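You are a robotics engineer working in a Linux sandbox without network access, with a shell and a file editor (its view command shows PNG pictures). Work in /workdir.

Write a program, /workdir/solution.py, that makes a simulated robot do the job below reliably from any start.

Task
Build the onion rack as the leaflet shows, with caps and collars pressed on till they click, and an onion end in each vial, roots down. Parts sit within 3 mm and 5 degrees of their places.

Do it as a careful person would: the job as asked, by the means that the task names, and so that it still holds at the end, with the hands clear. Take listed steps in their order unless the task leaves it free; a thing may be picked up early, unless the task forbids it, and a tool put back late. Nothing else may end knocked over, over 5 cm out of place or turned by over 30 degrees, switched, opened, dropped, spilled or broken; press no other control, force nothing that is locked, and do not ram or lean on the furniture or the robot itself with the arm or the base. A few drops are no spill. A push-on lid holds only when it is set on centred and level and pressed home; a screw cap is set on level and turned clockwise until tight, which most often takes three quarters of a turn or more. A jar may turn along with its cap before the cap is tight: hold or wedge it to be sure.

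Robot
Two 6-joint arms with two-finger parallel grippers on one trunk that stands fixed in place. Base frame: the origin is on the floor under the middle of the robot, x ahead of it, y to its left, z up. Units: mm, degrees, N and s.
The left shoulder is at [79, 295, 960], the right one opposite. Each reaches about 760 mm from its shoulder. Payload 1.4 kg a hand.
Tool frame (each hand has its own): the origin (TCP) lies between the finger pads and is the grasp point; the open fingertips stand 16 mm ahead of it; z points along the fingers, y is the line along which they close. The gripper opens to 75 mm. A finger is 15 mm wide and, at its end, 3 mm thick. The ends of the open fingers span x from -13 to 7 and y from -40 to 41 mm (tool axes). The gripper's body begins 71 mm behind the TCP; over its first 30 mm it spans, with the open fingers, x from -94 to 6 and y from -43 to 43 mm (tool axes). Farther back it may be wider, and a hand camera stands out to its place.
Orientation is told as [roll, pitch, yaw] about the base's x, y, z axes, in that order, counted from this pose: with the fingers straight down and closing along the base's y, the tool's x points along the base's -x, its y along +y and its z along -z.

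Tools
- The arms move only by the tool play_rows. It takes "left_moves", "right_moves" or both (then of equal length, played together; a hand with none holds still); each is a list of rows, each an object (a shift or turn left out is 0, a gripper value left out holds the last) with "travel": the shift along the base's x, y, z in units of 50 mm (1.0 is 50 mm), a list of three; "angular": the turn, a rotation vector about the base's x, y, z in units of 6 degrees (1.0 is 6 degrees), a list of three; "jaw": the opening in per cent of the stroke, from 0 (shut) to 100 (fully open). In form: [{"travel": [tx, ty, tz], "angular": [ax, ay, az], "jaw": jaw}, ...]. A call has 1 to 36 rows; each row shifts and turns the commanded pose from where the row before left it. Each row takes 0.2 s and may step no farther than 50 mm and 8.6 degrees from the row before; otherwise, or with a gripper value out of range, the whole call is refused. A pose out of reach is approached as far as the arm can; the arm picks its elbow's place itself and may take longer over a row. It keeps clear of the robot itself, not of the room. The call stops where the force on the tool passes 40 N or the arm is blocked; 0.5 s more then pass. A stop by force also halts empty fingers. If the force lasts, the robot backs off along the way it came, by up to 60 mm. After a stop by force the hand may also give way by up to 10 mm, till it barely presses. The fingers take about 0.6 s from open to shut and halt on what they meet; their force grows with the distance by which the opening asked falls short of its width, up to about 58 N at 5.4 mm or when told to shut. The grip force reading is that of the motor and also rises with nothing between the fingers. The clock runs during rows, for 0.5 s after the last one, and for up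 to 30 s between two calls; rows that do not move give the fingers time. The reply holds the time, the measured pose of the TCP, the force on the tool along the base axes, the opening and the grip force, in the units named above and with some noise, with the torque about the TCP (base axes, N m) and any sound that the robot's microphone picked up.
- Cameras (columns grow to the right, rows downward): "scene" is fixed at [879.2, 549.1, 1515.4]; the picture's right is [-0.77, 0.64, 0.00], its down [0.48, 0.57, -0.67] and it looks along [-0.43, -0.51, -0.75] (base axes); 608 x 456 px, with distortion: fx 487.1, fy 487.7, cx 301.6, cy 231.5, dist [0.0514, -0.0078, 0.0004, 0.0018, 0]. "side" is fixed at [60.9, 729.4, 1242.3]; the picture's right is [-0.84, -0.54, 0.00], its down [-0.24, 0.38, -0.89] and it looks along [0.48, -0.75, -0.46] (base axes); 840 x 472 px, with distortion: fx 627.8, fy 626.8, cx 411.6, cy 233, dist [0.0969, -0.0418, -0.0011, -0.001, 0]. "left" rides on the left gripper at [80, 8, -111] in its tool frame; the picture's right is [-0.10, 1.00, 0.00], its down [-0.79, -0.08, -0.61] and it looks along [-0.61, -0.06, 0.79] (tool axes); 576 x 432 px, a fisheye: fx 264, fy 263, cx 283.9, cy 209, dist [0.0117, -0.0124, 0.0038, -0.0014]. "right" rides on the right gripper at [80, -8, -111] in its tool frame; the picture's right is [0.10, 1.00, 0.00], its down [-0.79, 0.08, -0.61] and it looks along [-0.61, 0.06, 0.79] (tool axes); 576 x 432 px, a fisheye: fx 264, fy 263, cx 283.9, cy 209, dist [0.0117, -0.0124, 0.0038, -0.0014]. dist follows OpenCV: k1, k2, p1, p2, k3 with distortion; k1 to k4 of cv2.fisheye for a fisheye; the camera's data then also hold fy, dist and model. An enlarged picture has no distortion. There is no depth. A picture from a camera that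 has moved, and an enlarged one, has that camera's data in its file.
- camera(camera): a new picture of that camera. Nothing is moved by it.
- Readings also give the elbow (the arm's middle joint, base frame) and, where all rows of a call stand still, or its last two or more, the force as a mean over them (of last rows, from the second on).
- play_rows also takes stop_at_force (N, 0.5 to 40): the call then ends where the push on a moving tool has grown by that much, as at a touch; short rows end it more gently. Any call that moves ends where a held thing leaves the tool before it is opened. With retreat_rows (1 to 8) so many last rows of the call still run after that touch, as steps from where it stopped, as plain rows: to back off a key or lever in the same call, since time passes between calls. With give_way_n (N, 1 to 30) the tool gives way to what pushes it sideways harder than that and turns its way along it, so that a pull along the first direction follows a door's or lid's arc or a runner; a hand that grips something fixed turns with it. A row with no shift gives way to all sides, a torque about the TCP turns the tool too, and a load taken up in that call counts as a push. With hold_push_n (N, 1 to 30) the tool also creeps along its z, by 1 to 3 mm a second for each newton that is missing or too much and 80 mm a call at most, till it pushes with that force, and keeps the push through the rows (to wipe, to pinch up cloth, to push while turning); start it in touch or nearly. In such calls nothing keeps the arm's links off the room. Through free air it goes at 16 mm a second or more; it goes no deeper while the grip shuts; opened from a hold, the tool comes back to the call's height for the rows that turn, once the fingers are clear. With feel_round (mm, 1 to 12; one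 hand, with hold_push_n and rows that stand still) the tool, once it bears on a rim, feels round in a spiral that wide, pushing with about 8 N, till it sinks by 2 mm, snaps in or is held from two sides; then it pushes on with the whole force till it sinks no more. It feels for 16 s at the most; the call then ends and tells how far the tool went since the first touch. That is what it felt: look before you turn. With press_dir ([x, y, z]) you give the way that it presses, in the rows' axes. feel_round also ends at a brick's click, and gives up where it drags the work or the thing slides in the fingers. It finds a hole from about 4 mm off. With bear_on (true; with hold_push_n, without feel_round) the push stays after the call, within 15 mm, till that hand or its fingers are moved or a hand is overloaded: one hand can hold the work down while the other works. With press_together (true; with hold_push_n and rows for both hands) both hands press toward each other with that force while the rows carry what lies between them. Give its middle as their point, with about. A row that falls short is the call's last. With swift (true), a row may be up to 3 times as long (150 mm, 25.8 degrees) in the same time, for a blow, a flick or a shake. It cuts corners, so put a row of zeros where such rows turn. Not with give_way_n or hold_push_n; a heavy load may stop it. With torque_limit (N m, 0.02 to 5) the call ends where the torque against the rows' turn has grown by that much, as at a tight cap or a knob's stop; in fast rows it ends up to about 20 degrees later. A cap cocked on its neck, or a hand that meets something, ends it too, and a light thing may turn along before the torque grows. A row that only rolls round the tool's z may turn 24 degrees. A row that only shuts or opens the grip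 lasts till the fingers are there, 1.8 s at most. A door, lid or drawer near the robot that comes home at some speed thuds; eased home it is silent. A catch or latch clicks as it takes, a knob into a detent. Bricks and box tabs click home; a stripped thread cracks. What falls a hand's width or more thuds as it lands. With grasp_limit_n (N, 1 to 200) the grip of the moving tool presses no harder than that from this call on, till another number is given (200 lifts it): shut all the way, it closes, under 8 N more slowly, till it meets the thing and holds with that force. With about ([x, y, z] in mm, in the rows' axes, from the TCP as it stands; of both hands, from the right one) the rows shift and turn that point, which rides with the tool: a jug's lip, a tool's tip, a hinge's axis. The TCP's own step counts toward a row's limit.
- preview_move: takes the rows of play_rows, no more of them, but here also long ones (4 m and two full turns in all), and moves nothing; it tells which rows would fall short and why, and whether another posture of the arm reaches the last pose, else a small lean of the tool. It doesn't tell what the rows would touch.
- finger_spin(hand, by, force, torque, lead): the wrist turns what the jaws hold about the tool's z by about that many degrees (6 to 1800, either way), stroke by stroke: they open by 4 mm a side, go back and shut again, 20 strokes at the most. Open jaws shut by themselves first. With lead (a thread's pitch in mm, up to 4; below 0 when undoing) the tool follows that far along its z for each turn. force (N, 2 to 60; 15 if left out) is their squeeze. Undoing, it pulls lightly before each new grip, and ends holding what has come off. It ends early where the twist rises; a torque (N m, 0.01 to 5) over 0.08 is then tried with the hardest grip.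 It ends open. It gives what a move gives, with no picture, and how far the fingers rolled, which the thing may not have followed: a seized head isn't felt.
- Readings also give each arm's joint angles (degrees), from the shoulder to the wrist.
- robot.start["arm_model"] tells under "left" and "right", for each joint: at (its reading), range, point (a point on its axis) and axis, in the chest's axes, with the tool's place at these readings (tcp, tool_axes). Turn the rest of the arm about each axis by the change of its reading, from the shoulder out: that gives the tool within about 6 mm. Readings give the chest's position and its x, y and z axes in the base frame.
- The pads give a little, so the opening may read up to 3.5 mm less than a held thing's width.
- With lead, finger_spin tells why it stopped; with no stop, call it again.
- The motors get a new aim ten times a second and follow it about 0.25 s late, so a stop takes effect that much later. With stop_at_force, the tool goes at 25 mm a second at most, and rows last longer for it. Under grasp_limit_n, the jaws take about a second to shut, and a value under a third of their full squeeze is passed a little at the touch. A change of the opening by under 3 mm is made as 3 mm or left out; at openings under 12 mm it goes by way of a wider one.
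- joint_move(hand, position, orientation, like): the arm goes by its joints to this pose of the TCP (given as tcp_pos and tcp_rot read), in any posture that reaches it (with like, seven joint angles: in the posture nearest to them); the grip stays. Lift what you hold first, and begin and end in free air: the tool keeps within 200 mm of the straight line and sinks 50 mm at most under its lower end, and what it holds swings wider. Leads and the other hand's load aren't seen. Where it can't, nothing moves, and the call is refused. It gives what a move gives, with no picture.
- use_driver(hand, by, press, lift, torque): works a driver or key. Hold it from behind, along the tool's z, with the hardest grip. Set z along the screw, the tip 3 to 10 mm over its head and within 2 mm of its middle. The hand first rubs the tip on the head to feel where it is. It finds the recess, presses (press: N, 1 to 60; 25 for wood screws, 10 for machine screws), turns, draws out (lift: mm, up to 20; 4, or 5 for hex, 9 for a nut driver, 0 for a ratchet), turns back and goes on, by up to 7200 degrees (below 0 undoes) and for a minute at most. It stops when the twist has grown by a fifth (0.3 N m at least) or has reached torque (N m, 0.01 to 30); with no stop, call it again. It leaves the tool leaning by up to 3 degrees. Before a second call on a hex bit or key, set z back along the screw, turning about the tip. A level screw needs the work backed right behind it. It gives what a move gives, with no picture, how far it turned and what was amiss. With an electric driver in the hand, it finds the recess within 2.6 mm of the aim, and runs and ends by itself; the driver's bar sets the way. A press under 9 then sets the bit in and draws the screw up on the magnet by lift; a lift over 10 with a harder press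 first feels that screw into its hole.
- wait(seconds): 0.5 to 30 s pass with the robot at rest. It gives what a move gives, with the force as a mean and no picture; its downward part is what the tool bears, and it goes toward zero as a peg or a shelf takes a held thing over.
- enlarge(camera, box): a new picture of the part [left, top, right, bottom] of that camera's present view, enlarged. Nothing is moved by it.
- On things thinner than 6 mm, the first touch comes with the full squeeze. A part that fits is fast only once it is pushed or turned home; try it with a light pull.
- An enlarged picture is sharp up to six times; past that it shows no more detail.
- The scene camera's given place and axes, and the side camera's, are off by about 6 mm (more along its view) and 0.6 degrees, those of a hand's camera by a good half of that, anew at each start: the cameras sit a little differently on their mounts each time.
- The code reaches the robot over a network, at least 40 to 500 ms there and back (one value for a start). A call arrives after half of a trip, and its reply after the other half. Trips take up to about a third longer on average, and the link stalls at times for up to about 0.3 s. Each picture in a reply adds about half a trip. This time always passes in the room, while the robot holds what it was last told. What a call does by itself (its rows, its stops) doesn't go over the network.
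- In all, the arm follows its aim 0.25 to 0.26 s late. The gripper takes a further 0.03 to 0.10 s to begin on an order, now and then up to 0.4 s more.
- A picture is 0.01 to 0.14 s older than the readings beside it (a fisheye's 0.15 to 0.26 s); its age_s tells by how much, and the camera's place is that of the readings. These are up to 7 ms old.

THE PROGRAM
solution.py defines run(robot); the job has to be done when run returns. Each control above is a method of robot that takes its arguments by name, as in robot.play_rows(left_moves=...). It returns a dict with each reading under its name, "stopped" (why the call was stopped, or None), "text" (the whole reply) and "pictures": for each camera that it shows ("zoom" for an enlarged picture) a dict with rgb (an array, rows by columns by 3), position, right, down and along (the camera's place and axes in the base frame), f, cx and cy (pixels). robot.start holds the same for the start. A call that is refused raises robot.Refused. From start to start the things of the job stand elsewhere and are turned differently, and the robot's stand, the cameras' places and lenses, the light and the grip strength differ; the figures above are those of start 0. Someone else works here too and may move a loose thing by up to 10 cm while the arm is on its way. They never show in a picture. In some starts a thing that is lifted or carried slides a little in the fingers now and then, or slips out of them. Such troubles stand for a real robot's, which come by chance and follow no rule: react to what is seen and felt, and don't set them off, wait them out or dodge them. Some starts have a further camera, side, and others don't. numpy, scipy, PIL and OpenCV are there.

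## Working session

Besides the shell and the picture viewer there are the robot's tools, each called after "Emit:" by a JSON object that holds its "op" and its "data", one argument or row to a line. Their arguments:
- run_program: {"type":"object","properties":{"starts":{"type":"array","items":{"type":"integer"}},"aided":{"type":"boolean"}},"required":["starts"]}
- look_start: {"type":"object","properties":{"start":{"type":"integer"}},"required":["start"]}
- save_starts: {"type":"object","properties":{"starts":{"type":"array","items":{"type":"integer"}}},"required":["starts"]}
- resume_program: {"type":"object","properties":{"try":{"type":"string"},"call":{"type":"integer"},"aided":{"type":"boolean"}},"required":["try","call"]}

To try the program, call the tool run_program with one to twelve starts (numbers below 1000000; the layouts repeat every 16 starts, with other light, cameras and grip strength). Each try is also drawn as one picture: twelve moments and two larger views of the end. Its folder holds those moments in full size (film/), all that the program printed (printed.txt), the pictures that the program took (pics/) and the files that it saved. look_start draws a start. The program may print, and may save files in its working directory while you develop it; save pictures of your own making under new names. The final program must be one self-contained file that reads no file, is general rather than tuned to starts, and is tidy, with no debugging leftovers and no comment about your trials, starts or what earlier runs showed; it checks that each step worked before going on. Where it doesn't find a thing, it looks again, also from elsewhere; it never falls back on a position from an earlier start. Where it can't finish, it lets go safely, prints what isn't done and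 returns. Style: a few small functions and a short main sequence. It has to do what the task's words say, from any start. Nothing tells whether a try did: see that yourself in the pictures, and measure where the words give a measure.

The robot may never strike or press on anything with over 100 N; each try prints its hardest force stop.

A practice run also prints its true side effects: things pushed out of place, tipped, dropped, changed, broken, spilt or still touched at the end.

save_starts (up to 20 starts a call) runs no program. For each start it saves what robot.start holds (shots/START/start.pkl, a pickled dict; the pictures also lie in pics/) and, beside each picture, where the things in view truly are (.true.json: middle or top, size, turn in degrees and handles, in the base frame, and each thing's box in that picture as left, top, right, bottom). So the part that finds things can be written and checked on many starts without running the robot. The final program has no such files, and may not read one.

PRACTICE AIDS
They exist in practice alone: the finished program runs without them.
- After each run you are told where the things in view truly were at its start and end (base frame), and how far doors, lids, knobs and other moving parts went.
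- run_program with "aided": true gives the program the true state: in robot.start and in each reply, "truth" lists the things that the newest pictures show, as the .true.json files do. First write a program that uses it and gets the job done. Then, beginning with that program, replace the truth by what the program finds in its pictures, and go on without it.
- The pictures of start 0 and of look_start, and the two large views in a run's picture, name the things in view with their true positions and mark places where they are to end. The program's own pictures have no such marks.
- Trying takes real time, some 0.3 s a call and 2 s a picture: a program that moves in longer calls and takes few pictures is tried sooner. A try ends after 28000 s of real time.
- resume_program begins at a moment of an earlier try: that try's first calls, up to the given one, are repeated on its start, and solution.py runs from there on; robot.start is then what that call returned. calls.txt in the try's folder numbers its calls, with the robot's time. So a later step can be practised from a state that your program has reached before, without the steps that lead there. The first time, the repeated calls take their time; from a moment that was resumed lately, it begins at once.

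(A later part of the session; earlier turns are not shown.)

```bash
cd /workdir; cat src/1_geometry* src/2_parts* src/3_vision*
```

```text
"""Builds the green onion rack: posts, rail, caps, vials, collars and onions, in the leaflet's order.

Poses are 4 x 4 matrices in mm, angles are in degrees. Each arm first calibrates itself on the slate base, and
every part is then found, gripped, lined up and checked by fitting its outline to the hand cameras' pictures.
"""
from collections import namedtuple
from contextlib import suppress
from functools import lru_cache
from itertools import product

import cv2
import numpy as np
from scipy import ndimage
from scipy.optimize import least_squares
from scipy.spatial.transform import Rotation

X, Y, Z = np.eye(3)
inv = np.linalg.inv
norm = np.linalg.norm


class Trouble(Exception):
    """A step did not work out."""


# ---------------------------------------------------------------- geometry

def shift(*v):
    v = np.asarray(v[0] if len(v) == 1 else v, float)
    pose = np.tile(np.eye(4), v.shape[:-1] + (1, 1))
    pose[..., :3, 3] = v
    return pose


def turn(axis, angle):
    angle = np.radians(angle)
    i, j = {'x': (1, 2), 'y': (2, 0), 'z': (0, 1)}[axis]
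    pose = np.tile(np.eye(4), np.shape(angle) + (1, 1))
    pose[..., i, i] = pose[..., j, j] = np.cos(angle)
    pose[..., j, i], pose[..., i, j] = np.sin(angle), -np.sin(angle)
    return pose


def frame(axes, origin):
    pose = shift(origin)
    pose[:3, :3] = Rotation.from_matrix(axes).as_matrix()
    return pose


def twist(v):
    """The pose for three shifts and a rotation vector."""
    pose = shift(v[:3])
    pose[:3, :3] = cv2.Rodrigues(np.radians(v[3:]))[0]
    return pose


def gap_between(a, b):
    """The shift and the rotation vector, both in base axes, that lead from pose a to pose b."""
    spin = Rotation.from_matrix(b[:3, :3] @ a[:3, :3].T).as_rotvec(degrees=True)
    return np.r_[b[:3, 3] - a[:3, 3], spin]


def displaced(pose, v):
    """The pose shifted, and turned about its own origin, by v in base axes."""
    return shift(pose[:3, 3]) @ twist(v) @ shift(-pose[:3, 3]) @ pose


def carry(pose, points):
    return np.asarray(points, float) @ np.swapaxes(pose[..., :3, :3], -1, -2) + pose[..., None, :3, 3]


def raised(pose, height):
    return shift(0, 0, height) @ pose


def yaw_of(pose):
    return np.degrees(np.arctan2(pose[1, 0], pose[0, 0]))


def tilt_of(pose):
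    return np.degrees(np.arccos(np.clip(pose[2, 2], -1, 1)))


def wrap(angle, period=360):
    return (angle + period / 2) % period - period / 2


def grid(xs, ys, step, z):
    x, y = np.meshgrid(np.arange(*xs, step), np.arange(*ys, step), indexing='ij')
    return np.dstack([x, y, np.full(x.shape, z)])


def tool_pose(point, heading, pitch):
    """The tool at a point with its pads upright, its fingers leaning by pitch from straight down toward heading."""
    return shift(point) @ turn('z', heading) @ turn('y', 180 - np.asarray(pitch))


# ---------------------------------------------------------------- the parts

TABLE = 740.0
SOCKETS, WELLS = (-132, 132), (-84, -28, 28, 84)
# A part is a stack of boxes and cylinders, each (half length, half width, radius, bottom, top), from its foot up.
SHAPES = {
    'base': [(155, 45, 0, 0, 28)],
    'rail': [(152, 25, 0, 0, 12)],
    'post': [(12.8, 12.8, 0, 0.2, 57.8), (0, 0, 6, 58, 77), (0, 0, 4, 77, 80)],
    'cap': [(0, 0, 12, 0, 17.8)],
    'vial': [(0, 0, 16, 0, 88)],
    'collar': [(0, 0, 12.3, 0, 7), (0, 0, 17, 7, 19)],
    'onion': [(0, 0, 4.4, 0, 120), (0, 0, 0.1, 120, 135)],
    'leaflet': [(1, 212, 0, 0, 300)],
}
# Openings in a part's top, each (place along x, half side, radius).
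HOLES = {
    'base': [(x, 13.5, 0) for x in SOCKETS] + [(x, 0, 16.7) for x in WELLS],
    'rail': [(x, 0, 6.6) for x in SOCKETS] + [(x, 0, 16.7) for x in WELLS],
    'collar': [(0, 0, 12)],
}
# An onion's outline from its roots up, and the rings that show in a vial's glass, as (radius, height).
ONION = [(5.2, 0.3), (5, 4), (3.2, 8.9), (5.7, 12.3), (6.4, 20.4), (5.5, 40), (5.1, 70), (4.75, 122.6), (2.6, 124.3),
         (2.45, 129), (0.7, 135)]
VIAL = [(16, 4.2), (13.5, 4.2), (16, 88), (13.5, 87.5)]
# In the leaflet's order: each kind's places along the base and its foot's height there. Then, counted from there, the
# heights at which the foot is lined up, meets its hole or peg, has entered, may be let go, and is meant to be let go.
Seat = namedtuple('Seat', 'places height hover mouth entered free drop')
SEATS = {
    'post': Seat(SOCKETS, 14, 42, 14, 7, 5, 0),
    'rail': Seat((0,), 72, 50, 22, 11.5, 11.5, 0),
    'cap': Seat(SOCKETS, 84, 38, 10, 6, 0, 0),
    'vial': Seat(WELLS, 14, 98, 70, 62, 9, 0),
    'collar': Seat(WELLS, 95, 35, 7, 4, 0, 0),
    'onion': Seat(WELLS, 18, 114, 96, 84, 50, 35),
}


class Thing:
    """A part or an obstacle at a pose."""

    def __init__(self, kind, pose, solids=None):
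        self.kind, self.pose, self.solids = kind, pose, solids or SHAPES[kind]
        self.height = self.solids[-1][4]

    @property
    def middle(self):
        return carry(self.pose, [[0, 0, self.height / 2]])[0]

    @property
    def skin(self):
        """Points all round the thing."""
        points = [outline(hx, hy, radius, z, 14)[0] for hx, hy, radius, low, high in self.solids
                  for z in np.linspace(low, high, 2 + int((high - low) / 30))]
        return carry(self.pose, np.vstack(points))

    def moved(self, motion):
        return Thing(self.kind, motion @ self.pose, self.solids)

    def distance(self, points):
        """How far points lie outside the thing."""
        p = carry(inv(self.pose), points)
        best = np.inf
        for hx, hy, radius, low, high in self.solids:
            dx, dy = np.abs(p[..., 0]) - hx, np.abs(p[..., 1]) - hy
            side = np.hypot(np.maximum(dx, 0), np.maximum(dy, 0)) + np.minimum(np.maximum(dx, dy), 0) - radius
            end = np.maximum(low - p[..., 2], p[..., 2] - high)
            outside = np.hypot(np.maximum(side, 0), np.maximum(end, 0))
            best = np.minimum(best, outside + np.minimum(np.maximum(side, end), 0))
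        return best

    def hides(self, eye, points, margin):
        """Which points the thing, grown by the margin, hides from the eye, or each from its own eye."""
        start = carry(inv(self.pose), np.atleast_2d(eye))
        ray = carry(inv(self.pose), points) - start + 1e-9
        hidden = np.zeros(len(points), bool)
        for hx, hy, radius, low, high in self.solids:
            a = (np.array([-hx - radius, -hy - radius, low]) - margin - start) / ray
            b = (np.array([hx + radius, hy + radius, high]) + margin - start) / ray
            enter, leave = np.minimum(a, b).max(1), np.maximum(a, b).min(1)
            if radius:
                length = (ray[:, :2] ** 2).sum(1)
                nearest = -(ray * start)[:, :2].sum(1) / length
                chord = nearest ** 2 - ((start[:, :2] ** 2).sum(1) - (radius + margin) ** 2) / length
                half = np.sqrt(np.maximum(chord, 0))
                enter, leave = np.maximum(enter, nearest - half), np.minimum(leave, nearest + half)
            hidden |= (enter < leave) & (enter < 1) & (leave > 0)
        return hidden

    def edges(self, eye):
        """Points on the edges that the thing shows to the eye, and the edges' directions there."""
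        ex, ey, _ = carry(inv(self.pose), [eye])[0] + 1e-9
        points, directions = joined(self.lines(ex, ey))
        shown = ~self.hides(eye, carry(self.pose, points), -0.15)
        lines = [(points[shown], directions[shown])]
        if self.kind == 'vial':
            lines += [outline(0, 0, radius, z, 3 if z < 10 else 2) for radius, z in VIAL]
            lines += [segment((*side, 8), (*side, 86), 2.5) for side in flanks(13.5, ex, ey)]
        points, directions = joined(lines)
        return carry(self.pose, points), directions @ self.pose[:3, :3].T

    def lines(self, ex, ey):
        """The thing's edges and its outline from one side, in its own axes."""
        if self.kind == 'onion':
            return [outline(0, 0, 4.7, 0, 2)] + [segment((*a * side, low), (*b * side, high), 3)
                    for side in flanks(1, ex, ey) for (a, low), (b, high) in zip(ONION, ONION[1:])]
        step = 5.0 if self.kind in ('base', 'rail') else 2.0
        lines = [outline(half, half, radius, self.height, step, x) for x, half, radius in HOLES.get(self.kind, [])]
        for hx, hy, radius, low, high in self.solids:
            if self.kind != 'vial':
                lines.append(outline(hx, hy, radius, high, step))
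            if self.kind != 'base':
                corners = flanks(radius, ex, ey) if radius else [(hx, hy), (-hx, hy), (-hx, -hy), (hx, -hy)]
                lines += [segment((*corner, low), (*corner, high), 2.0) for corner in corners]
                lines.append(outline(hx, hy, radius, low, step))
        return lines


def joined(pieces):
    return [np.vstack(column) for column in zip(*pieces)]


def flanks(radius, ex, ey):
    """The two points of a circle that make its outline, seen from a point in its plane."""
    angles = np.arctan2(ey, ex) + np.array([-1, 1]) * np.arccos(min(1, radius / np.hypot(ex, ey)))
    return radius * np.c_[np.cos(angles), np.sin(angles)]


def resting(kind, yaw):
    """A part's pose where it rests over the origin."""
    return turn('z', yaw) @ (shift(-80, 0, 5.5) @ turn('y', 90) if kind == 'onion' else np.eye(4))


def level(pose):
    """The pose stood upright on the table."""
    return shift(*pose[:2, 3], TABLE) @ turn('z', yaw_of(pose))


def segment(a, b, step):
    a, b = np.array(a, float), np.array(b, float)
    count = max(3, int(norm(b - a) / step))
    return a + np.outer((np.arange(count) + 0.5) / count, b - a), np.tile((b - a) / norm(b - a), (count, 1))


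def outline(hx, hy, radius, z, step, x=0):
    """Points and directions round a level circle or rectangle."""
    if radius:
        a = np.linspace(0, 2 * np.pi, max(12, int(2 * np.pi * radius / step)), endpoint=False)
        return np.c_[x + radius * np.cos(a), radius * np.sin(a), z + 0 * a], np.c_[-np.sin(a), np.cos(a), 0 * a]
    corners = [(x + hx, hy, z), (x - hx, hy, z), (x - hx, -hy, z), (x + hx, -hy, z)]
    return joined(segment(corners[i - 1], corners[i], step) for i in range(4))


# ---------------------------------------------------------------- pictures

def sample(image, pixels, outside=None):
    """The image's values at pixel positions of any shape."""
    flat = pixels.reshape(-1, 2).astype(np.float32)
    grid = np.vstack([flat, np.zeros((-len(flat) % 1024, 2), np.float32)]).reshape(-1, 1024, 2)
    border = cv2.BORDER_REPLICATE if outside is None else cv2.BORDER_CONSTANT
    values = cv2.remap(image, grid, None, cv2.INTER_LINEAR, borderMode=border, borderValue=outside or 0)
    return values.reshape(-1, *image.shape[2:])[:len(flat)].reshape(*pixels.shape[:-1], *image.shape[2:])


def paint(image, pixels, value, margin):
    """Fills the convex hull of pixel positions, and a margin round it."""
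    hull = cv2.convexHull(np.clip(pixels, -3000, 3000).astype(np.int32))
    cv2.fillConvexPoly(image, hull, value)
    cv2.polylines(image, [hull], True, value, margin)


def contrast(slopes, pixels, across):
    """By how much a picture changes more across expected edges than along them."""
    du, dv = (sample(slope, pixels) for slope in slopes)
    cu, cv = across[..., :1], across[..., 1:]
    return norm(du * cu + dv * cv, axis=-1) - norm(dv * cu - du * cv, axis=-1)


class View:
    """A hand camera's picture, wide or enlarged, with the camera's pose and a map of what the hand hides."""

    def __init__(self, picture):
        self.rgb = picture['rgb']
        self.focal = np.array([picture['f'], picture.get('fy', picture['f'])])
        self.centre = np.array([picture['cx'], picture['cy']])
        self.fisheye = picture['dist'] if picture.get('model') == 'fisheye' else None
        self.pose = frame(np.array([picture['right'], picture['down'], picture['along']]).T, picture['position'])
        self.tone = cv2.GaussianBlur(np.sqrt(self.rgb.astype(np.float32) + 4), (0, 0), 0.8)
        self.blind = np.zeros(self.rgb.shape[:2], np.float32)
        if self.fisheye is not None:
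            rows, columns = np.indices(self.blind.shape)
            self.blind[np.hypot(columns - self.centre[0], rows - self.centre[1]) > 1.06 * self.focal[0]] = 1

    @property
    def eye(self):
        return self.pose[:3, 3]

    def project(self, points):
        p = (np.asarray(points, float) - self.eye) @ self.pose[:3, :3]
        if self.fisheye is None:
            return p[..., :2] / np.maximum(p[..., 2:], 1) * self.focal + self.centre
        radius = np.hypot(p[..., 0], p[..., 1]) + 1e-9
        angle = np.minimum(np.arctan2(radius, p[..., 2]), 1.5)
        bent = angle * np.polyval([*self.fisheye[3::-1], 1], angle ** 2)
        return p[..., :2] * (bent / radius)[..., None] * self.focal + self.centre

    def cover(self, points):
        """Marks the convex hull of the points as hidden."""
        paint(self.blind, self.project(points), 1, 2 + int(self.focal[0] / 100))

    def shows(self, pixels):
        return sample(self.blind, pixels, outside=1) < 0.01

    def edge_pixels(self, points, directions):
        """Where edge points fall in the picture, and the unit vectors across the edges there."""
        pixels = self.project(points)
        along = self.project(points + 0.1 * directions) - pixels
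        return pixels, along[:, ::-1] * [-1, 1] / (norm(along, axis=1, keepdims=True) + 1e-9)

    def slopes(self, blur):
        tone = cv2.GaussianBlur(self.tone, (0, 0), blur)
        return cv2.Sobel(tone, -1, 1, 0) * (blur / 4), cv2.Sobel(tone, -1, 0, 1) * (blur / 4)

    def edges_across(self, pixels, across, strong, reach):
        """The few clearest edges of the picture across each expected edge: how far across they lie, and how clear
        they are, from 0 to 1."""
        steps = np.arange(-reach - 1.5, reach + 1.51, 0.5)
        lines = pixels[:, None] + steps[:, None] * across[:, None]
        along = across[:, None, ::-1] * [-1, 1] * max(0.7, self.focal[0] / 600)
        profile = sum(sample(self.tone, lines + k * along) for k in range(-2, 3)) / 5
        slope = norm(profile[:, 2:] - profile[:, :-2], axis=2) / strong
        a, b, c = slope[:, :-2], slope[:, 1:-1], slope[:, 2:]
        offset = steps[2:-2] + 0.5 * np.clip(0.5 * (a - c) / (a - 2 * b + c - 1e-9), -1, 1)
        peaks = b * (b >= c) * (b > a)
        best = np.argsort(-peaks, axis=1)[:, :6]
        return np.take_along_axis(offset, best, 1), np.minimum(np.take_along_axis(peaks, best, 1), 1)


def visible_edges(view, things, others):
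    """The things' edge points that neither they, the others nor the hand hide, and the contrast to expect. Onions lean
    freely in the rack, so they count only on their own."""
    found = []
    for thing in [thing for thing in things if thing.kind != 'onion'] or things:
        points, directions = thing.edges(view.eye)
        shown = view.shows(view.project(points))
        for other in (*things, *others):
            if other is not thing and shown.any():
                shown &= ~other.hides(view.eye, points, -0.15 if other in things else 1.5)
        strong = np.full((shown.sum(), 1), 0.15 if thing.kind == 'vial' else 0.4)
        found.append((points[shown], directions[shown], strong))
    return joined(found)


def slide_edges(view, pixels, across, strong, reach):
    """Slides the expected edges over the picture. Gives the slide at which most of them meet an edge, and its merit."""
    stride = max(1.5, reach / 12)
    steps = stride * np.arange(-np.ceil(reach / stride), np.ceil(reach / stride) + 1)
    slides = np.stack(np.meshgrid(steps, steps), -1).reshape(-1, 2)
    at = pixels + slides[:, None]
    merit = np.clip(contrast(view.slopes(max(1, 0.6 * stride)), at, across) / strong[:, 0] / 2, -1, 1) * view.shows(at)
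    merit = merit.mean(1) * (1 - 0.1 * (norm(slides, axis=1) / (reach + stride)) ** 2)
    return slides[merit.argmax()], merit.max()


def settle(x, rates, offsets, clear, widths, tries):
    """Moves parameters that are expected to be 0 +- 1 till the expected edges lie on edges of the picture, from several
    starts and with ever narrower tolerance. Gives the best outcome, its merit, and the share of confirmed edges."""
    count, tight = len(rates), widths[-1]
    scatter = np.linalg.cholesky(inv(np.eye(6) + rates.T @ rates / (count * (1.5 * widths[0]) ** 2)))
    steps = np.random.default_rng(0).normal(size=(tries, 6)) @ scatter.T * (np.arange(tries) > 0)[:, None]
    for width in np.repeat(widths, 2):
        misses = offsets - (steps @ rates.T)[..., None]
        pulls = clear * np.exp(-0.5 * (misses / width) ** 2)
        weights = pulls / (pulls.sum(2, keepdims=True) + 0.15) * 40 / count / (0.7 * width) ** 2
        stiffness = (weights.sum(2)[:, None] * rates.T) @ rates + np.eye(6)
        steps = np.linalg.solve(stiffness, ((weights * offsets).sum(2) @ rates - x)[..., None])[..., 0]
    misses = offsets - (steps @ rates.T)[..., None]
    shares = (clear / (1 + (misses / (1.4 * tight)) ** 4)).max(2).mean(1)
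    merits = shares - np.minimum((x + steps) ** 2, 16).sum(1) / 150
    best = merits.argmax()
    return x + steps[best], merits[best], shares[best]


def align(view, things, pivot, spread, reach, others=(), turns=(0,)):
    """Fits things, as one body, to a picture.

    They may shift and turn about the pivot pose's axes by about spread (three mm, three degrees); they are looked
    for within reach mm and at the given turns about the pivot's z. Returns the motion that puts them right and
    the share of their edges that the picture then confirms.
    """
    scale = view.focal[0] / np.mean([norm(thing.middle - view.eye) for thing in things])
    tight, loose = np.hypot(0.45, 0.17 * scale), max(1.5, scale, reach * scale / 12)

    def motion(x, angle):
        return pivot @ twist(x * spread) @ turn('z', angle) @ inv(pivot)

    def expect(x, angle):
        move = motion(x, angle)
        points, directions, strong = visible_edges(view, [thing.moved(move) for thing in things], others)
        if len(points) < 20:
            raise Trouble('out of sight')
        pixels, across = view.edge_pixels(points, directions)
        rates = [view.project(carry(motion(x + 0.01 * e, angle) @ inv(move), points)) - pixels for e in np.eye(6)]
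        return pixels, across, strong, np.stack(rates, 2) / 0.01

    def start(angle):
        pixels, across, strong, rates = expect(np.zeros(6), angle)
        slide, merit = slide_edges(view, pixels, across, strong, reach * scale)
        rates, wanted = rates.reshape(-1, 6), np.tile(slide, len(pixels))
        stiffness = rates.T @ rates + len(pixels) * (0.5 * loose) ** 2 * np.eye(6)
        return merit + (angle == 0), angle, np.linalg.solve(stiffness, rates.T @ wanted)

    def finish(angle, x):
        for width, tries in (loose, 40), (np.sqrt(loose * tight), 10), (tight, 1):
            pixels, across, strong, rates = expect(x, angle)
            found, rates = view.edges_across(pixels, across, strong, 5 * width), np.einsum('ni,nik->nk', across, rates)
            x, merit, share = settle(x, rates, *found, np.geomspace(width, tight, 4), tries)
        return merit - 0.05 * (angle != 0), float(share), motion(x, angle)

    try:
        fits = [finish(angle, x) for _, angle, x in sorted(map(start, turns), key=lambda first: -first[0])[:4]]
    except Trouble:
        return np.eye(4), 0.0
    _, share, move = max(fits, key=lambda fit: fit[0])
    return move, share


def refit(view, things, others, pivot, spread, reach, turns=(0,), least=0.0):
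    """Corrects the poses of things, as one body, if a picture confirms at least a share of their edges. Returns
    the share that it confirms."""
    move, share = align(view, things, pivot, spread, reach, others, turns)
    if share >= least:
        for thing in things:
            thing.pose = move @ thing.pose
    return share
```

```bash
cd /workdir; cat src/4_arm* src/5_plan*
```

```text
# ---------------------------------------------------------------- the arms

UPPER, FORE, WRIST = 264.0, np.array([245.0, 0, 60]), 74.0
TOOL = turn('y', 90) @ shift(44, 0, 166.3)
LIMITS = np.array([[-100, -45, 0, -88, -88, -118], [100, 100, 150, 88, 88, 118]])
# How far each motor trails its command, and each link its motor.
FRICTION = np.array([0.18, 0.62, 0.33, 0.25, 0.34, 0.36])
PLAY = np.array([0.13, 0, 0, 0, 0.07, 0.07])
SAG = np.array([[0, 0.54, 0, 0, 0, 0], [0, 0.46, 0.28, 0, 0, 0], [0, 0.2, 0.12, 1, 0, 0]])
STIFFNESS = np.array([80.0, 80, 80, 10, 10, 10])
FULL_GAP = 75.0
FINGERTIP = np.array([6.0, 1.5, 16.0])
# A finger's corners as (x, distance from its pad, z) in tool axes.
FINGER = np.array([(x, y, z) for x, thick, z in [(6.5, 2.5, 16), (-6.5, 2.5, 16), (7, 6, -10), (-29, 6, -10),
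                                                 (7, 23, -52), (-60, 16, -38), (7, 23, -62), (-98, 23, -50)]
                   for y in (0, thick)])


def hand_pieces(gap):
    """The corners of the two fingers and of the gripper's body in tool axes."""
    fingers = [(FINGER + [0, gap / 2, 0]) * [1, side, 1] for side in (-1, 1)]
    half = max(45, gap / 2 + 25)
    return fingers + [np.array([(x, y, z) for x in (8, -98) for y in np.linspace(-half, half, 7) for z in (-58, -88)])]


def forward(q):
    """The tool's pose, seen from the shoulder's foot, for the joint angles."""
    a, b, c, d, e, f = np.moveaxis(q, -1, 0)
    return (turn('z', a) @ shift(20, 0, 0) @ turn('y', b) @ shift(0, 0, UPPER) @ turn('y', c - 90) @ shift(FORE)
            @ turn('y', d) @ shift(WRIST, 0, 0) @ turn('z', e) @ turn('x', f) @ TOOL)


def inverse(pose):
    """The joint angles for tool poses, or as near as the arm reaches, and how far they are inside its limits."""
    hand = pose @ inv(TOOL)
    a = np.degrees(np.arctan2(hand[..., 1, 3], hand[..., 0, 3]))
    hand = turn('z', -a) @ hand
    pitch = np.arctan2(-hand[..., 2, 0], hand[..., 0, 0])
    e, f = np.degrees([np.arcsin(np.clip(hand[..., 1, 0], -1, 1)), np.arctan2(-hand[..., 1, 2], hand[..., 1, 1])])
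    out, up = hand[..., 0, 3] - 20 - WRIST * np.cos(pitch), hand[..., 2, 3] + WRIST * np.sin(pitch)
    fore = norm(FORE)
    beyond = np.maximum(np.hypot(out, up) - (UPPER + fore - 1.5), 0)
    span = np.hypot(out, up) - beyond
    bend = np.degrees(np.arccos(np.clip((span ** 2 - UPPER ** 2 - fore ** 2) / (2 * UPPER * fore), -1, 1)))
    lean = np.arccos(np.clip((UPPER ** 2 + span ** 2 - fore ** 2) / (2 * UPPER * span), -1, 1))
    b, c = np.degrees(np.arctan2(out, up) - lean), bend + np.degrees(np.arctan2(FORE[2], FORE[0]))
    d = np.degrees(pitch) - (b + c - 90)
    q = np.stack([a, b, c, d, e, f], -1)
    return q, np.minimum(bend - 5 - beyond, np.minimum(q - LIMITS[0], LIMITS[1] - q).min(-1))


def sag(q):
    """How far the links hang below their motors."""
    upper, fore, hand = np.sin(np.radians(np.moveaxis(np.cumsum(q[..., 1:4], -1) - [0, 14, 0], -1, 0)))
    return np.stack([upper, fore, hand], -1) @ SAG


class Arm:
    """One arm with its gripper and camera. Its poses are true ones: the readings, corrected by the calibration."""

    def __init__(self, robot, side):
        self.robot, self.side, self.sign = robot, side, 1 if side == 'left' else -1
        self.reply, self.jaw, self.load, self.clicks, self.mishaps = robot.start, 100.0, None, 0, []
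        joints = np.array(self.reply['arm_model'][side]['point']) + self.reply['chest position']
        self.foot = self.shoulder = shift(*joints[0, :2], joints[1, 2])
        self.zero, self.flex, self.offset = np.zeros(6), np.eye(4), twist([0, 0, 0, 0, -1, 0])
        self.mount = self.given_mount = inv(self.reading) @ View(self.reply['pictures'][side]).pose
        self.q, self.brightest, self.source = self.joints(self.reading), 0, None
        self.restart()

    @property
    def reading(self):
        roll, pitch, yaw = self.reply[self.side + '_tcp_rot']
        spin = turn('z', yaw) @ turn('y', pitch) @ turn('x', roll) @ turn('y', 180)
        return shift(self.reply[self.side + '_tcp_pos']) @ spin

    @property
    def gap(self):
        return self.reply[self.side + '_finger_gap']

    @property
    def grips(self):
        """Whether there is something between the fingers."""
        return self.gap > 3 and self.reply[self.side + '_grip_force'] > 0.8

    @property
    def pose(self):
        return self.true(self.q)

    @property
    def held(self):
        """The part in the hand, where it is now."""
        return self.load.moved(self.pose)

    def joints(self, reading):
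        return inverse(inv(self.shoulder) @ reading)[0]

    def origin(self, links):
        """Where the arm seems to stand. The readings are offset to make up for the joints' mean error, but this fades
        as the elbow straightens."""
        bend = np.maximum(links[..., 2] - 13.8, 0)
        outward = (turn('z', links[..., 0]) @ turn('y', links[..., 1] + bend / 2))[..., :3, 2]
        share = np.minimum(33 * np.sin(np.radians(bend / 2)) / (np.abs(outward @ self.offset[:3, 3]) + 1e-9), 1)
        return self.foot @ (np.eye(4) + share[..., None, None] * (self.offset - np.eye(4)))

    def true(self, q):
        links = q + self.zero + sag(q + self.zero)
        return self.origin(links) @ forward(links) @ self.flex

    def solve(self, pose):
        links = np.array([0, 0, 90, 0, 0, 0])
        for _ in range(4):
            links, slack = inverse(inv(self.origin(links)) @ pose @ inv(self.flex))
        return links - sag(links - sag(links)) - self.zero, slack

    def restart(self):
        """Takes the arm to be commanded to where it stands, as it is after a stop."""
        self.aim, self.target, self.lag, self.way = self.reading, self.q, np.zeros(6), np.zeros(6)

    def play(self, path, gap=None, **options):
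        """Sends the arm through joint angles, a row each, and tells whether it got through without a stop."""
        rows = []
        self.jaw = self.jaw if gap is None else float(np.clip(100 * gap / FULL_GAP, 0, 100))
        for q in path:
            self.way, self.target = np.clip(self.way + (q - self.target) / 0.06, -1, 1), q
            aim = self.shoulder @ forward(q + self.lag + (FRICTION + PLAY) * self.way)
            step, self.aim = gap_between(self.aim, aim), aim
            count = int(max(norm(step[:3]) / 48, norm(step[3:]) / 8.3)) + 1
            step = step / count / [50, 50, 50, 6, 6, 6]
            rows += count * [{'travel': step[:3].tolist(), 'angular': step[3:].tolist(), 'jaw': self.jaw}]
        for first in range(0, len(rows), 36):
            self.reply = self.robot.play_rows(**{self.side + '_moves': rows[first:first + 36]}, **options)
            self.clicks += any(word in str(self.reply.get('heard')) for word in ('snap', 'click'))
            motors = self.joints(self.reading)
            self.q = np.clip(self.q, motors - PLAY, motors + PLAY)
            stopped = self.reply['stopped'] or 'short by' in self.reply['text']
            if stopped:
                self.restart()
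            if self.load and (not self.grips or 'left the tool' in str(self.reply['stopped'])):
                kind, self.load = self.load.kind, None
                raise Trouble(f'the {kind} slipped out of the fingers')
            if stopped:
                return False
        return True

    def route(self, start, end, pace, straight):
        """Joint angles from one pose to another, about pace mm apart, easing in and out."""
        step = gap_between(start, end)
        count = int(max(norm(step[:3]), norm(step[3:]) * 5) / pace * 1.5) + 1
        shares = (1 - np.cos(np.linspace(0, np.pi, count + 1)[1:])) / 2
        if straight:
            return self.solve(np.array([displaced(start, share * step) for share in shares]))[0]
        return np.outer(1 - shares, self.solve(start)[0]) + np.outer(shares, self.solve(end)[0])

    def glide(self, pose, pace=40.0, straight=True, **options):
        path = self.route(self.true(self.target), pose, pace, straight)
        return self.play([*path, path[-1], path[-1]], **options)

    def bear(self, steps, point):
        """Goes through steps, each a pose, the force to push with there through a point of the tool, and its rows."""
        path = [self.target]
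        for pose, force, rows in steps:
            q = self.solve(pose)[0]
            spots = carry(self.true(q + 0.01 * np.vstack([np.zeros(6), np.eye(6)])), [point])[:, 0]
            torque = np.degrees((spots[1:] - spots[0]) / 0.01 @ force) / 1000
            path += list(np.linspace(path[-1], q + np.degrees(torque / STIFFNESS), rows + 1)[1:])
        return self.play([*path[1:], path[-1]])

    def relax(self):
        """Stops pushing, and stays where the arm is."""
        rows = int(np.abs(self.target - self.q).max() / 2) + 2
        self.play(np.linspace(self.target, self.q, rows + 1)[1:])

    def rest(self):
        """Learns by how much the arm, hanging free, is off its target."""
        self.lag, self.target = self.lag + self.target - self.q, self.q

    def descend(self, pose, heights):
        """Comes down over a pose through free air by stages, each of which corrects the error of the one before."""
        for height in heights:
            self.rest()
            self.glide(raised(pose, height), 10)

    def view(self, picture):
        """Makes a view of this hand's picture, with the true camera pose and the hand masked."""
        view = View(picture)
        view.q = self.joints(view.pose @ inv(self.given_mount)) + self.q - self.joints(self.reading)
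        view.pose = self.true(view.q) @ self.mount
        for piece in hand_pieces(self.gap):
            view.cover(carry(view.pose @ inv(self.mount), piece))
        return view

    def look(self, points=None, margin=12):
        """Takes a wide picture, or an enlarged one round the points."""
        if points is None:
            return self.view(self.robot.camera(camera=self.side)['pictures'][self.side])
        wide = View(self.robot.start['pictures'][self.side])
        wide.pose = self.pose @ self.mount
        pixels, size = wide.project(points), np.array(wide.rgb.shape[1::-1])
        half = np.clip(np.ptp(pixels, axis=0).max() / 2 + margin, 50, 170)
        centre = np.clip((pixels.min(0) + pixels.max(0)) / 2, half, size - half)
        box = [int(edge) for edge in (*(centre - half), *(centre + half))]
        return self.view(self.robot.enlarge(camera=self.side, box=box)['pictures']['zoom'])

    def find_fingertips(self):
        """Corrects the camera's place on the hand from where it sees the two open fingertips. Each call adds a picture
        with another background, and only the fingers stay dark in all of them."""
        tips = np.array([(FINGERTIP + [0, FULL_GAP / 2, 0]) * [1, side, 1] for side in (-1, 1)])
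        self.mount = self.given_mount
        view = self.look(carry(self.pose, tips), 25)
        view.pose = self.mount
        self.brightest = np.maximum(self.brightest, ndimage.gaussian_filter(view.rgb.max(2).astype(float), 0.8))
        seen = []
        for u, v in view.project(tips).astype(int):
            half = int(0.085 * view.focal[0])
            left, top = max(u - half, 0), max(v - half, 0)
            patch = self.brightest[top:v + half, left:u + half]
            labels, _ = ndimage.label(patch < np.percentile(patch, [3, 60]) @ [0.6, 0.4])
            rows, columns = np.nonzero(labels == np.bincount(labels[-1], labels[-1] > 0).argmax())
            seen.append([left + columns[rows <= rows.min() + 0.004 * view.focal[0]].mean(), top + rows.min() - 0.5])
        fit = least_squares(lambda x: (view.project(tips + x) - seen).ravel(), np.zeros(3))
        if np.abs(fit.fun).max() > 0.007 * view.focal[0] or norm(fit.x) > 20:
            return False
        self.mount = shift(-fit.x) @ self.given_mount
        return True

    def calibrate(self, sightings, base):
        """Fits the arm's errors to sightings of the base, each the joint angles and the camera's pose as seen from the
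        base. Returns where this arm finds the base, starting from a rough pose."""
        q, seen = (np.array(column) for column in zip(*sightings))
        usual = inverse(tool_pose([(x, self.sign * y, -130) for x in (250, 400) for y in (-250, 50)], 0, 0))[0]
        spread = np.array([[0.8, 0.4, 0.4, 3, 3, 3], [1.5, 1.5, 1.5, 0.4, 0.4, 0.4], [15, 15, 15, 0.3, 0.3, 1],
                           [60, 60, 0.5, 0.01, 0.01, 15]])

        def adopt(x):
            self.zero, flex, offset, move = x.reshape(4, 6) * spread
            self.flex, self.offset = twist(flex), twist(offset - [0, 0, 0, 0, 1, 0])
            return displaced(base, move)

        def misfit(x):
            errors = [gap_between(a, b) for a, b in zip(adopt(x) @ seen, self.true(q) @ self.mount)]
            strays = (self.true(usual) - self.shoulder @ forward(usual))[:, :3, 3]
            return np.r_[(errors / np.repeat([1.2, 0.2], 3)).ravel(), strays.ravel() / 4, x]

        return adopt(least_squares(misfit, np.zeros(24), loss='soft_l1').x)


# ---------------------------------------------------------------- planning grasps and ways

Grip = namedtuple('Grip', 'gap shut headings holds')
ROUND, SQUARE = np.arange(0, 360, 10)[:, None], np.arange(0, 360, 10).reshape(4, 9)
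OBLONG = np.array([[82, 90, 98], [262, 270, 278]])
WEBS = [(0, 28.5, 0), (-56, 28.5, 2), (56, 28.5, 2), (-125.5, 55, 30), (125.5, 55, 30)]
# The fingers close from gap to shut: all the way on hard parts, only a little under its width on an onion. Headings in
# one column are alike by the part's symmetry. A hold is x and z in the part, x and z in the tool, the part's width
# there and what speaks against it. The rail is held by a web beside one of its wide holes, deep or by the fingertips.
GRIPS = {
    'post': Grip(42, 0, SQUARE, [(0, 49, 0, 7, 26, 0), (0, 71, 0, 8, 12, 3)]),
    'rail': Grip(50, 0, OBLONG, [(x, 12, -3, 3.8, width, cost) for x, width, cost in WEBS]
                 + [(x, 12, -2, 8.3, width - 4, cost + 2) for x, width, cost in WEBS]),
    'cap': Grip(40, 0, ROUND, [(0, 13, 0, 8, 24, 0), (0, 14, 0, 12, 24, 1), (0, 14.5, -5, 14, 24, 4)]),
    'vial': Grip(46, 0, ROUND, [(0, 79, 0, 8, 32, 0), (0, 84, 0, 8, 32, 1.5)]),
    'collar': Grip(48, 0, ROUND, [(0, 15, 0, 8, 34, 0), (0, 16, 0, 12, 34, 2)]),
    'onion': Grip(28, 9, ROUND, [(0, 72, 0, z, 11, cost) for z, cost in ((9, 0), (11.5, 0.5), (13, 1), (14, 2))]),
}
PITCHES = np.r_[-120:121:3, 55]  # at 55, the camera just clears the table beside a cap


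def hand_balls(gap):
    """Balls, each (x, y, z, radius) in tool axes, that fill the hand and its camera."""
    balls = [(88, y, -120, 14) for y in (-10, 10)] + [(x, 0, -123, 9) for x in (25, 45, 65)]
    balls += [(x, y, -72, 19) for x in (-84, -57, -31, -5) for y in (-32, 0, 32)]
    balls += [(-43, 0, z, radius) for z, radius in ((-105, 38), (-140, 38), (-190, 52))]
    for z, back, radius in (14.7, 6.5, 1.3), (8, 13, 1.8), (0, 20, 2.5), (-10, 29, 4), (-22, 40, 7), (-44, 85, 13):
        for x in np.linspace(6.5 - radius, radius - back, 3 + int(back / 20)):
            balls += [(x, side * (gap / 2 + radius), z, radius) for side in (-1, 1)]
    return np.array(balls, float)


def room(poses, balls, things):
    """How far each ball, at each pose, is from the table and the things."""
    centres = carry(poses, balls[:, :3])
    distance = centres[..., 2] - TABLE
    for thing in things:
        distance = np.minimum(distance, thing.distance(centres))
    return distance - balls[:, 3]


@lru_cache
def grasps(kind):
    """The tool poses, in a part's axes, that hold it, and what speaks against each; both as [symmetry, grasp]."""
    grip, poses, costs = GRIPS[kind], [], []
    for x, z, side, depth, width, cost in grip.holds:
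        poses.append(tool_pose([x, 0, z], grip.headings[..., None], PITCHES) @ shift(-side, 0, -depth))
        balls = hand_balls(width + 0.5)
        fouled = (Thing(kind, np.eye(4)).distance(carry(poses[-1], balls[:, :3])) < balls[:, 3]).any(-1)
        if kind == 'rail':
            slant = np.maximum(PITCHES - 24, 0) / 8
            poses[-1][0] = shift(np.outer(-1 - 0.9 * slant, Y)) @ poses[-1][0]
            poses[-1][1] = turn('z', 180) @ poses[-1][0]
            fouled[:] = np.abs(PITCHES - 27) > 27
            cost = cost + slant ** 2 + 4 * (grip.headings[..., None] % 90 > 0)
        costs.append(np.where(fouled, np.inf, cost))
    count = len(grip.headings)
    return np.stack(poses, 2).reshape(count, -1, 4, 4), np.stack(costs, 2).reshape(count, -1)


def strain(arm, poses, gap, things):
    """What speaks against tool poses: joints near their limits, a leaning hand, things that are close by or that block
    the camera's view, and a likeness to poses at which something went wrong."""
    costs = np.full(len(poses), np.inf)
    usable = np.flatnonzero((inverse(inv(arm.foot) @ poses)[1] > -30) & (poses[:, 2, 2] < 0.3))
    q, slack = arm.solve(poses[usable])
    slack = np.minimum(slack, arm.solve(raised(poses[usable], 40))[1] + 6)
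    usable, q, slack = (values[slack > 0] for values in (usable, q, slack))
    poses = poses[usable]
    free = room(poses, hand_balls(gap), things)
    eyes, spots = (raised(poses, 25) @ arm.mount)[:, :3, 3], carry(poses, [8 * Z])[:, 0]
    unlike = [(((poses - pose) / [0.3, 0.3, 0.3, 40]) ** 2).sum((1, 2)) for pose in arm.mishaps]
    costs[usable] = (np.where(free.min(-1) > 0.5, 0.5 * np.exp(-np.maximum(free, 0) / 4).sum(-1), np.inf)
                     + 6 * np.exp(-slack / 8) + 20 * (slack < 2) + (q[:, 4] / 50) ** 2 + (q[:, 5] / 70) ** 2
                     + ((poses[:, 2, 0] + 0.25) / 0.5) ** 2 + 10 * np.maximum(poses[:, 2, 2] + 0.3, 0)
                     + 30 * np.any([thing.hides(eyes, spots, 1) for thing in things], 0)
                     + 6 * np.exp(np.negative(unlike)).sum(0))
    return costs


Stop = namedtuple('Stop', 'pose costs')
Move = namedtuple('Move', 'cost arm grasp goal')


def rate(arms, kind, pose, things):
    """A part's pose with what each grasp would cost each arm there."""
    poses, costs = grasps(kind)
    usable = np.isfinite(costs)
    near = [thing for thing in things if thing.distance(pose[None, :3, 3])[0] < 330]
    rated = {arm: costs.copy() for arm in arms}
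    for arm in arms:
        rated[arm][usable] += strain(arm, pose @ poses[usable], GRIPS[kind].gap, near)
    return Stop(pose, rated)


def best_move(kind, start, end):
    """The best arm and grasp to take a part from one stop to another, and the goal turned to suit that grasp."""
    moves = []
    for arm in start.costs:
        first, second = start.costs[arm], end.costs[arm]
        total = first.min(0) + second.min(0)
        k = total.argmin()
        poses = grasps(kind)[0][:, k]
        grasp = poses[first[:, k].argmin()]
        moves.append(Move(total[k], arm, grasp, end.pose @ poses[second[:, k].argmin()] @ inv(grasp)))
    return min(moves, key=lambda move: move.cost)


def free_poses(arms, kind, table, things):
    """Poses just over the table, in easy reach and well clear of everything, at which a part can be put down."""
    cells = grid((150, 800), (-720, 560), 5, TABLE + 4)
    clear = np.min([thing.distance(cells) for thing in things] + [-table.distance(cells) - 10], 0)
    spots = cells[6:90:3, ::3].reshape(-1, 3) - 4 * Z
    poses = []
    for yaw in {'onion': range(0, 360, 30), 'rail': range(0, 180, 20), 'post': range(0, 90, 30)}.get(kind, [0]):
        points = spots[:, None] + Thing(kind, resting(kind, yaw)).skin
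        space = sample(clear, (points - cells[0, 0])[..., 1::-1] / 5).min(1)
        for arm in arms:
            merit = np.minimum(space, 55) - 0.1 * np.abs(norm(spots[:, :2] - arm.foot[:2, 3], axis=1) - 380)
            merit[space < 12] = -np.inf
            for _ in range(3):
                if np.isfinite(merit.max()):
                    spot = spots[merit.argmax()]
                    poses.append(shift(spot + 3 * Z) @ resting(kind, yaw))
                    merit[norm(spots - spot, axis=1) < 70] = -np.inf
    return poses


def bulk(arm):
    """Balls in tool axes that fill the hand, as wide as it is or will be, and its load."""
    balls = hand_balls(max(arm.gap, arm.jaw * FULL_GAP / 100))
    return np.vstack([balls, np.pad(arm.load.skin, ((0, 0), (0, 1)))]) if arm.load else balls


def travel(arm, pose, things):
    """Takes the hand, with its load, up, over the things and down to a pose."""
    balls, start = bulk(arm), arm.true(arm.target)

    def way(height, straight, paces):
        above = [raised(end, max(0, height - room(end, balls, []).min())) for end in (start, pose)]
        legs = zip((start, *above), (*above, pose), paces, (True, straight, True))
        return np.clip(np.vstack([arm.route(*leg) for leg in legs]), *(LIMITS - arm.lag))

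    def shortfall(path):
        poses = arm.true(path)
        free = room(poses, balls, things).min(1)
        wanted = [free[end] + 0.25 * norm(poses[:, :2, 3] - poses[end, :2, 3], axis=1) for end in (0, -1)]
        jump = np.abs(np.diff(path, axis=0)).max()
        return max(0, (np.minimum(np.minimum(*wanted), 20) - free).max() - 1) + 100 * (jump > 8)

    best = (np.inf,)
    for height, straight in product(range(100, 300, 20), (False, True)):
        best = min(best, (shortfall(way(height, straight, (8, 8, 8))), height, straight))
        if best[0] == 0:
            break
    path = way(*best[1:], (25, 40, 25))
    if not arm.play([*path, path[-1], path[-1]]) and norm(gap_between(arm.pose, pose)) > 25:
        raise Trouble(f'the {arm.side} arm was stopped on its way')
    arm.rest()


def park(arm, things):
    pose = tool_pose([270, arm.sign * 380, 1000], 0, 0)
    if norm(gap_between(arm.pose, pose)) > 30:
        travel(arm, pose, things)
```

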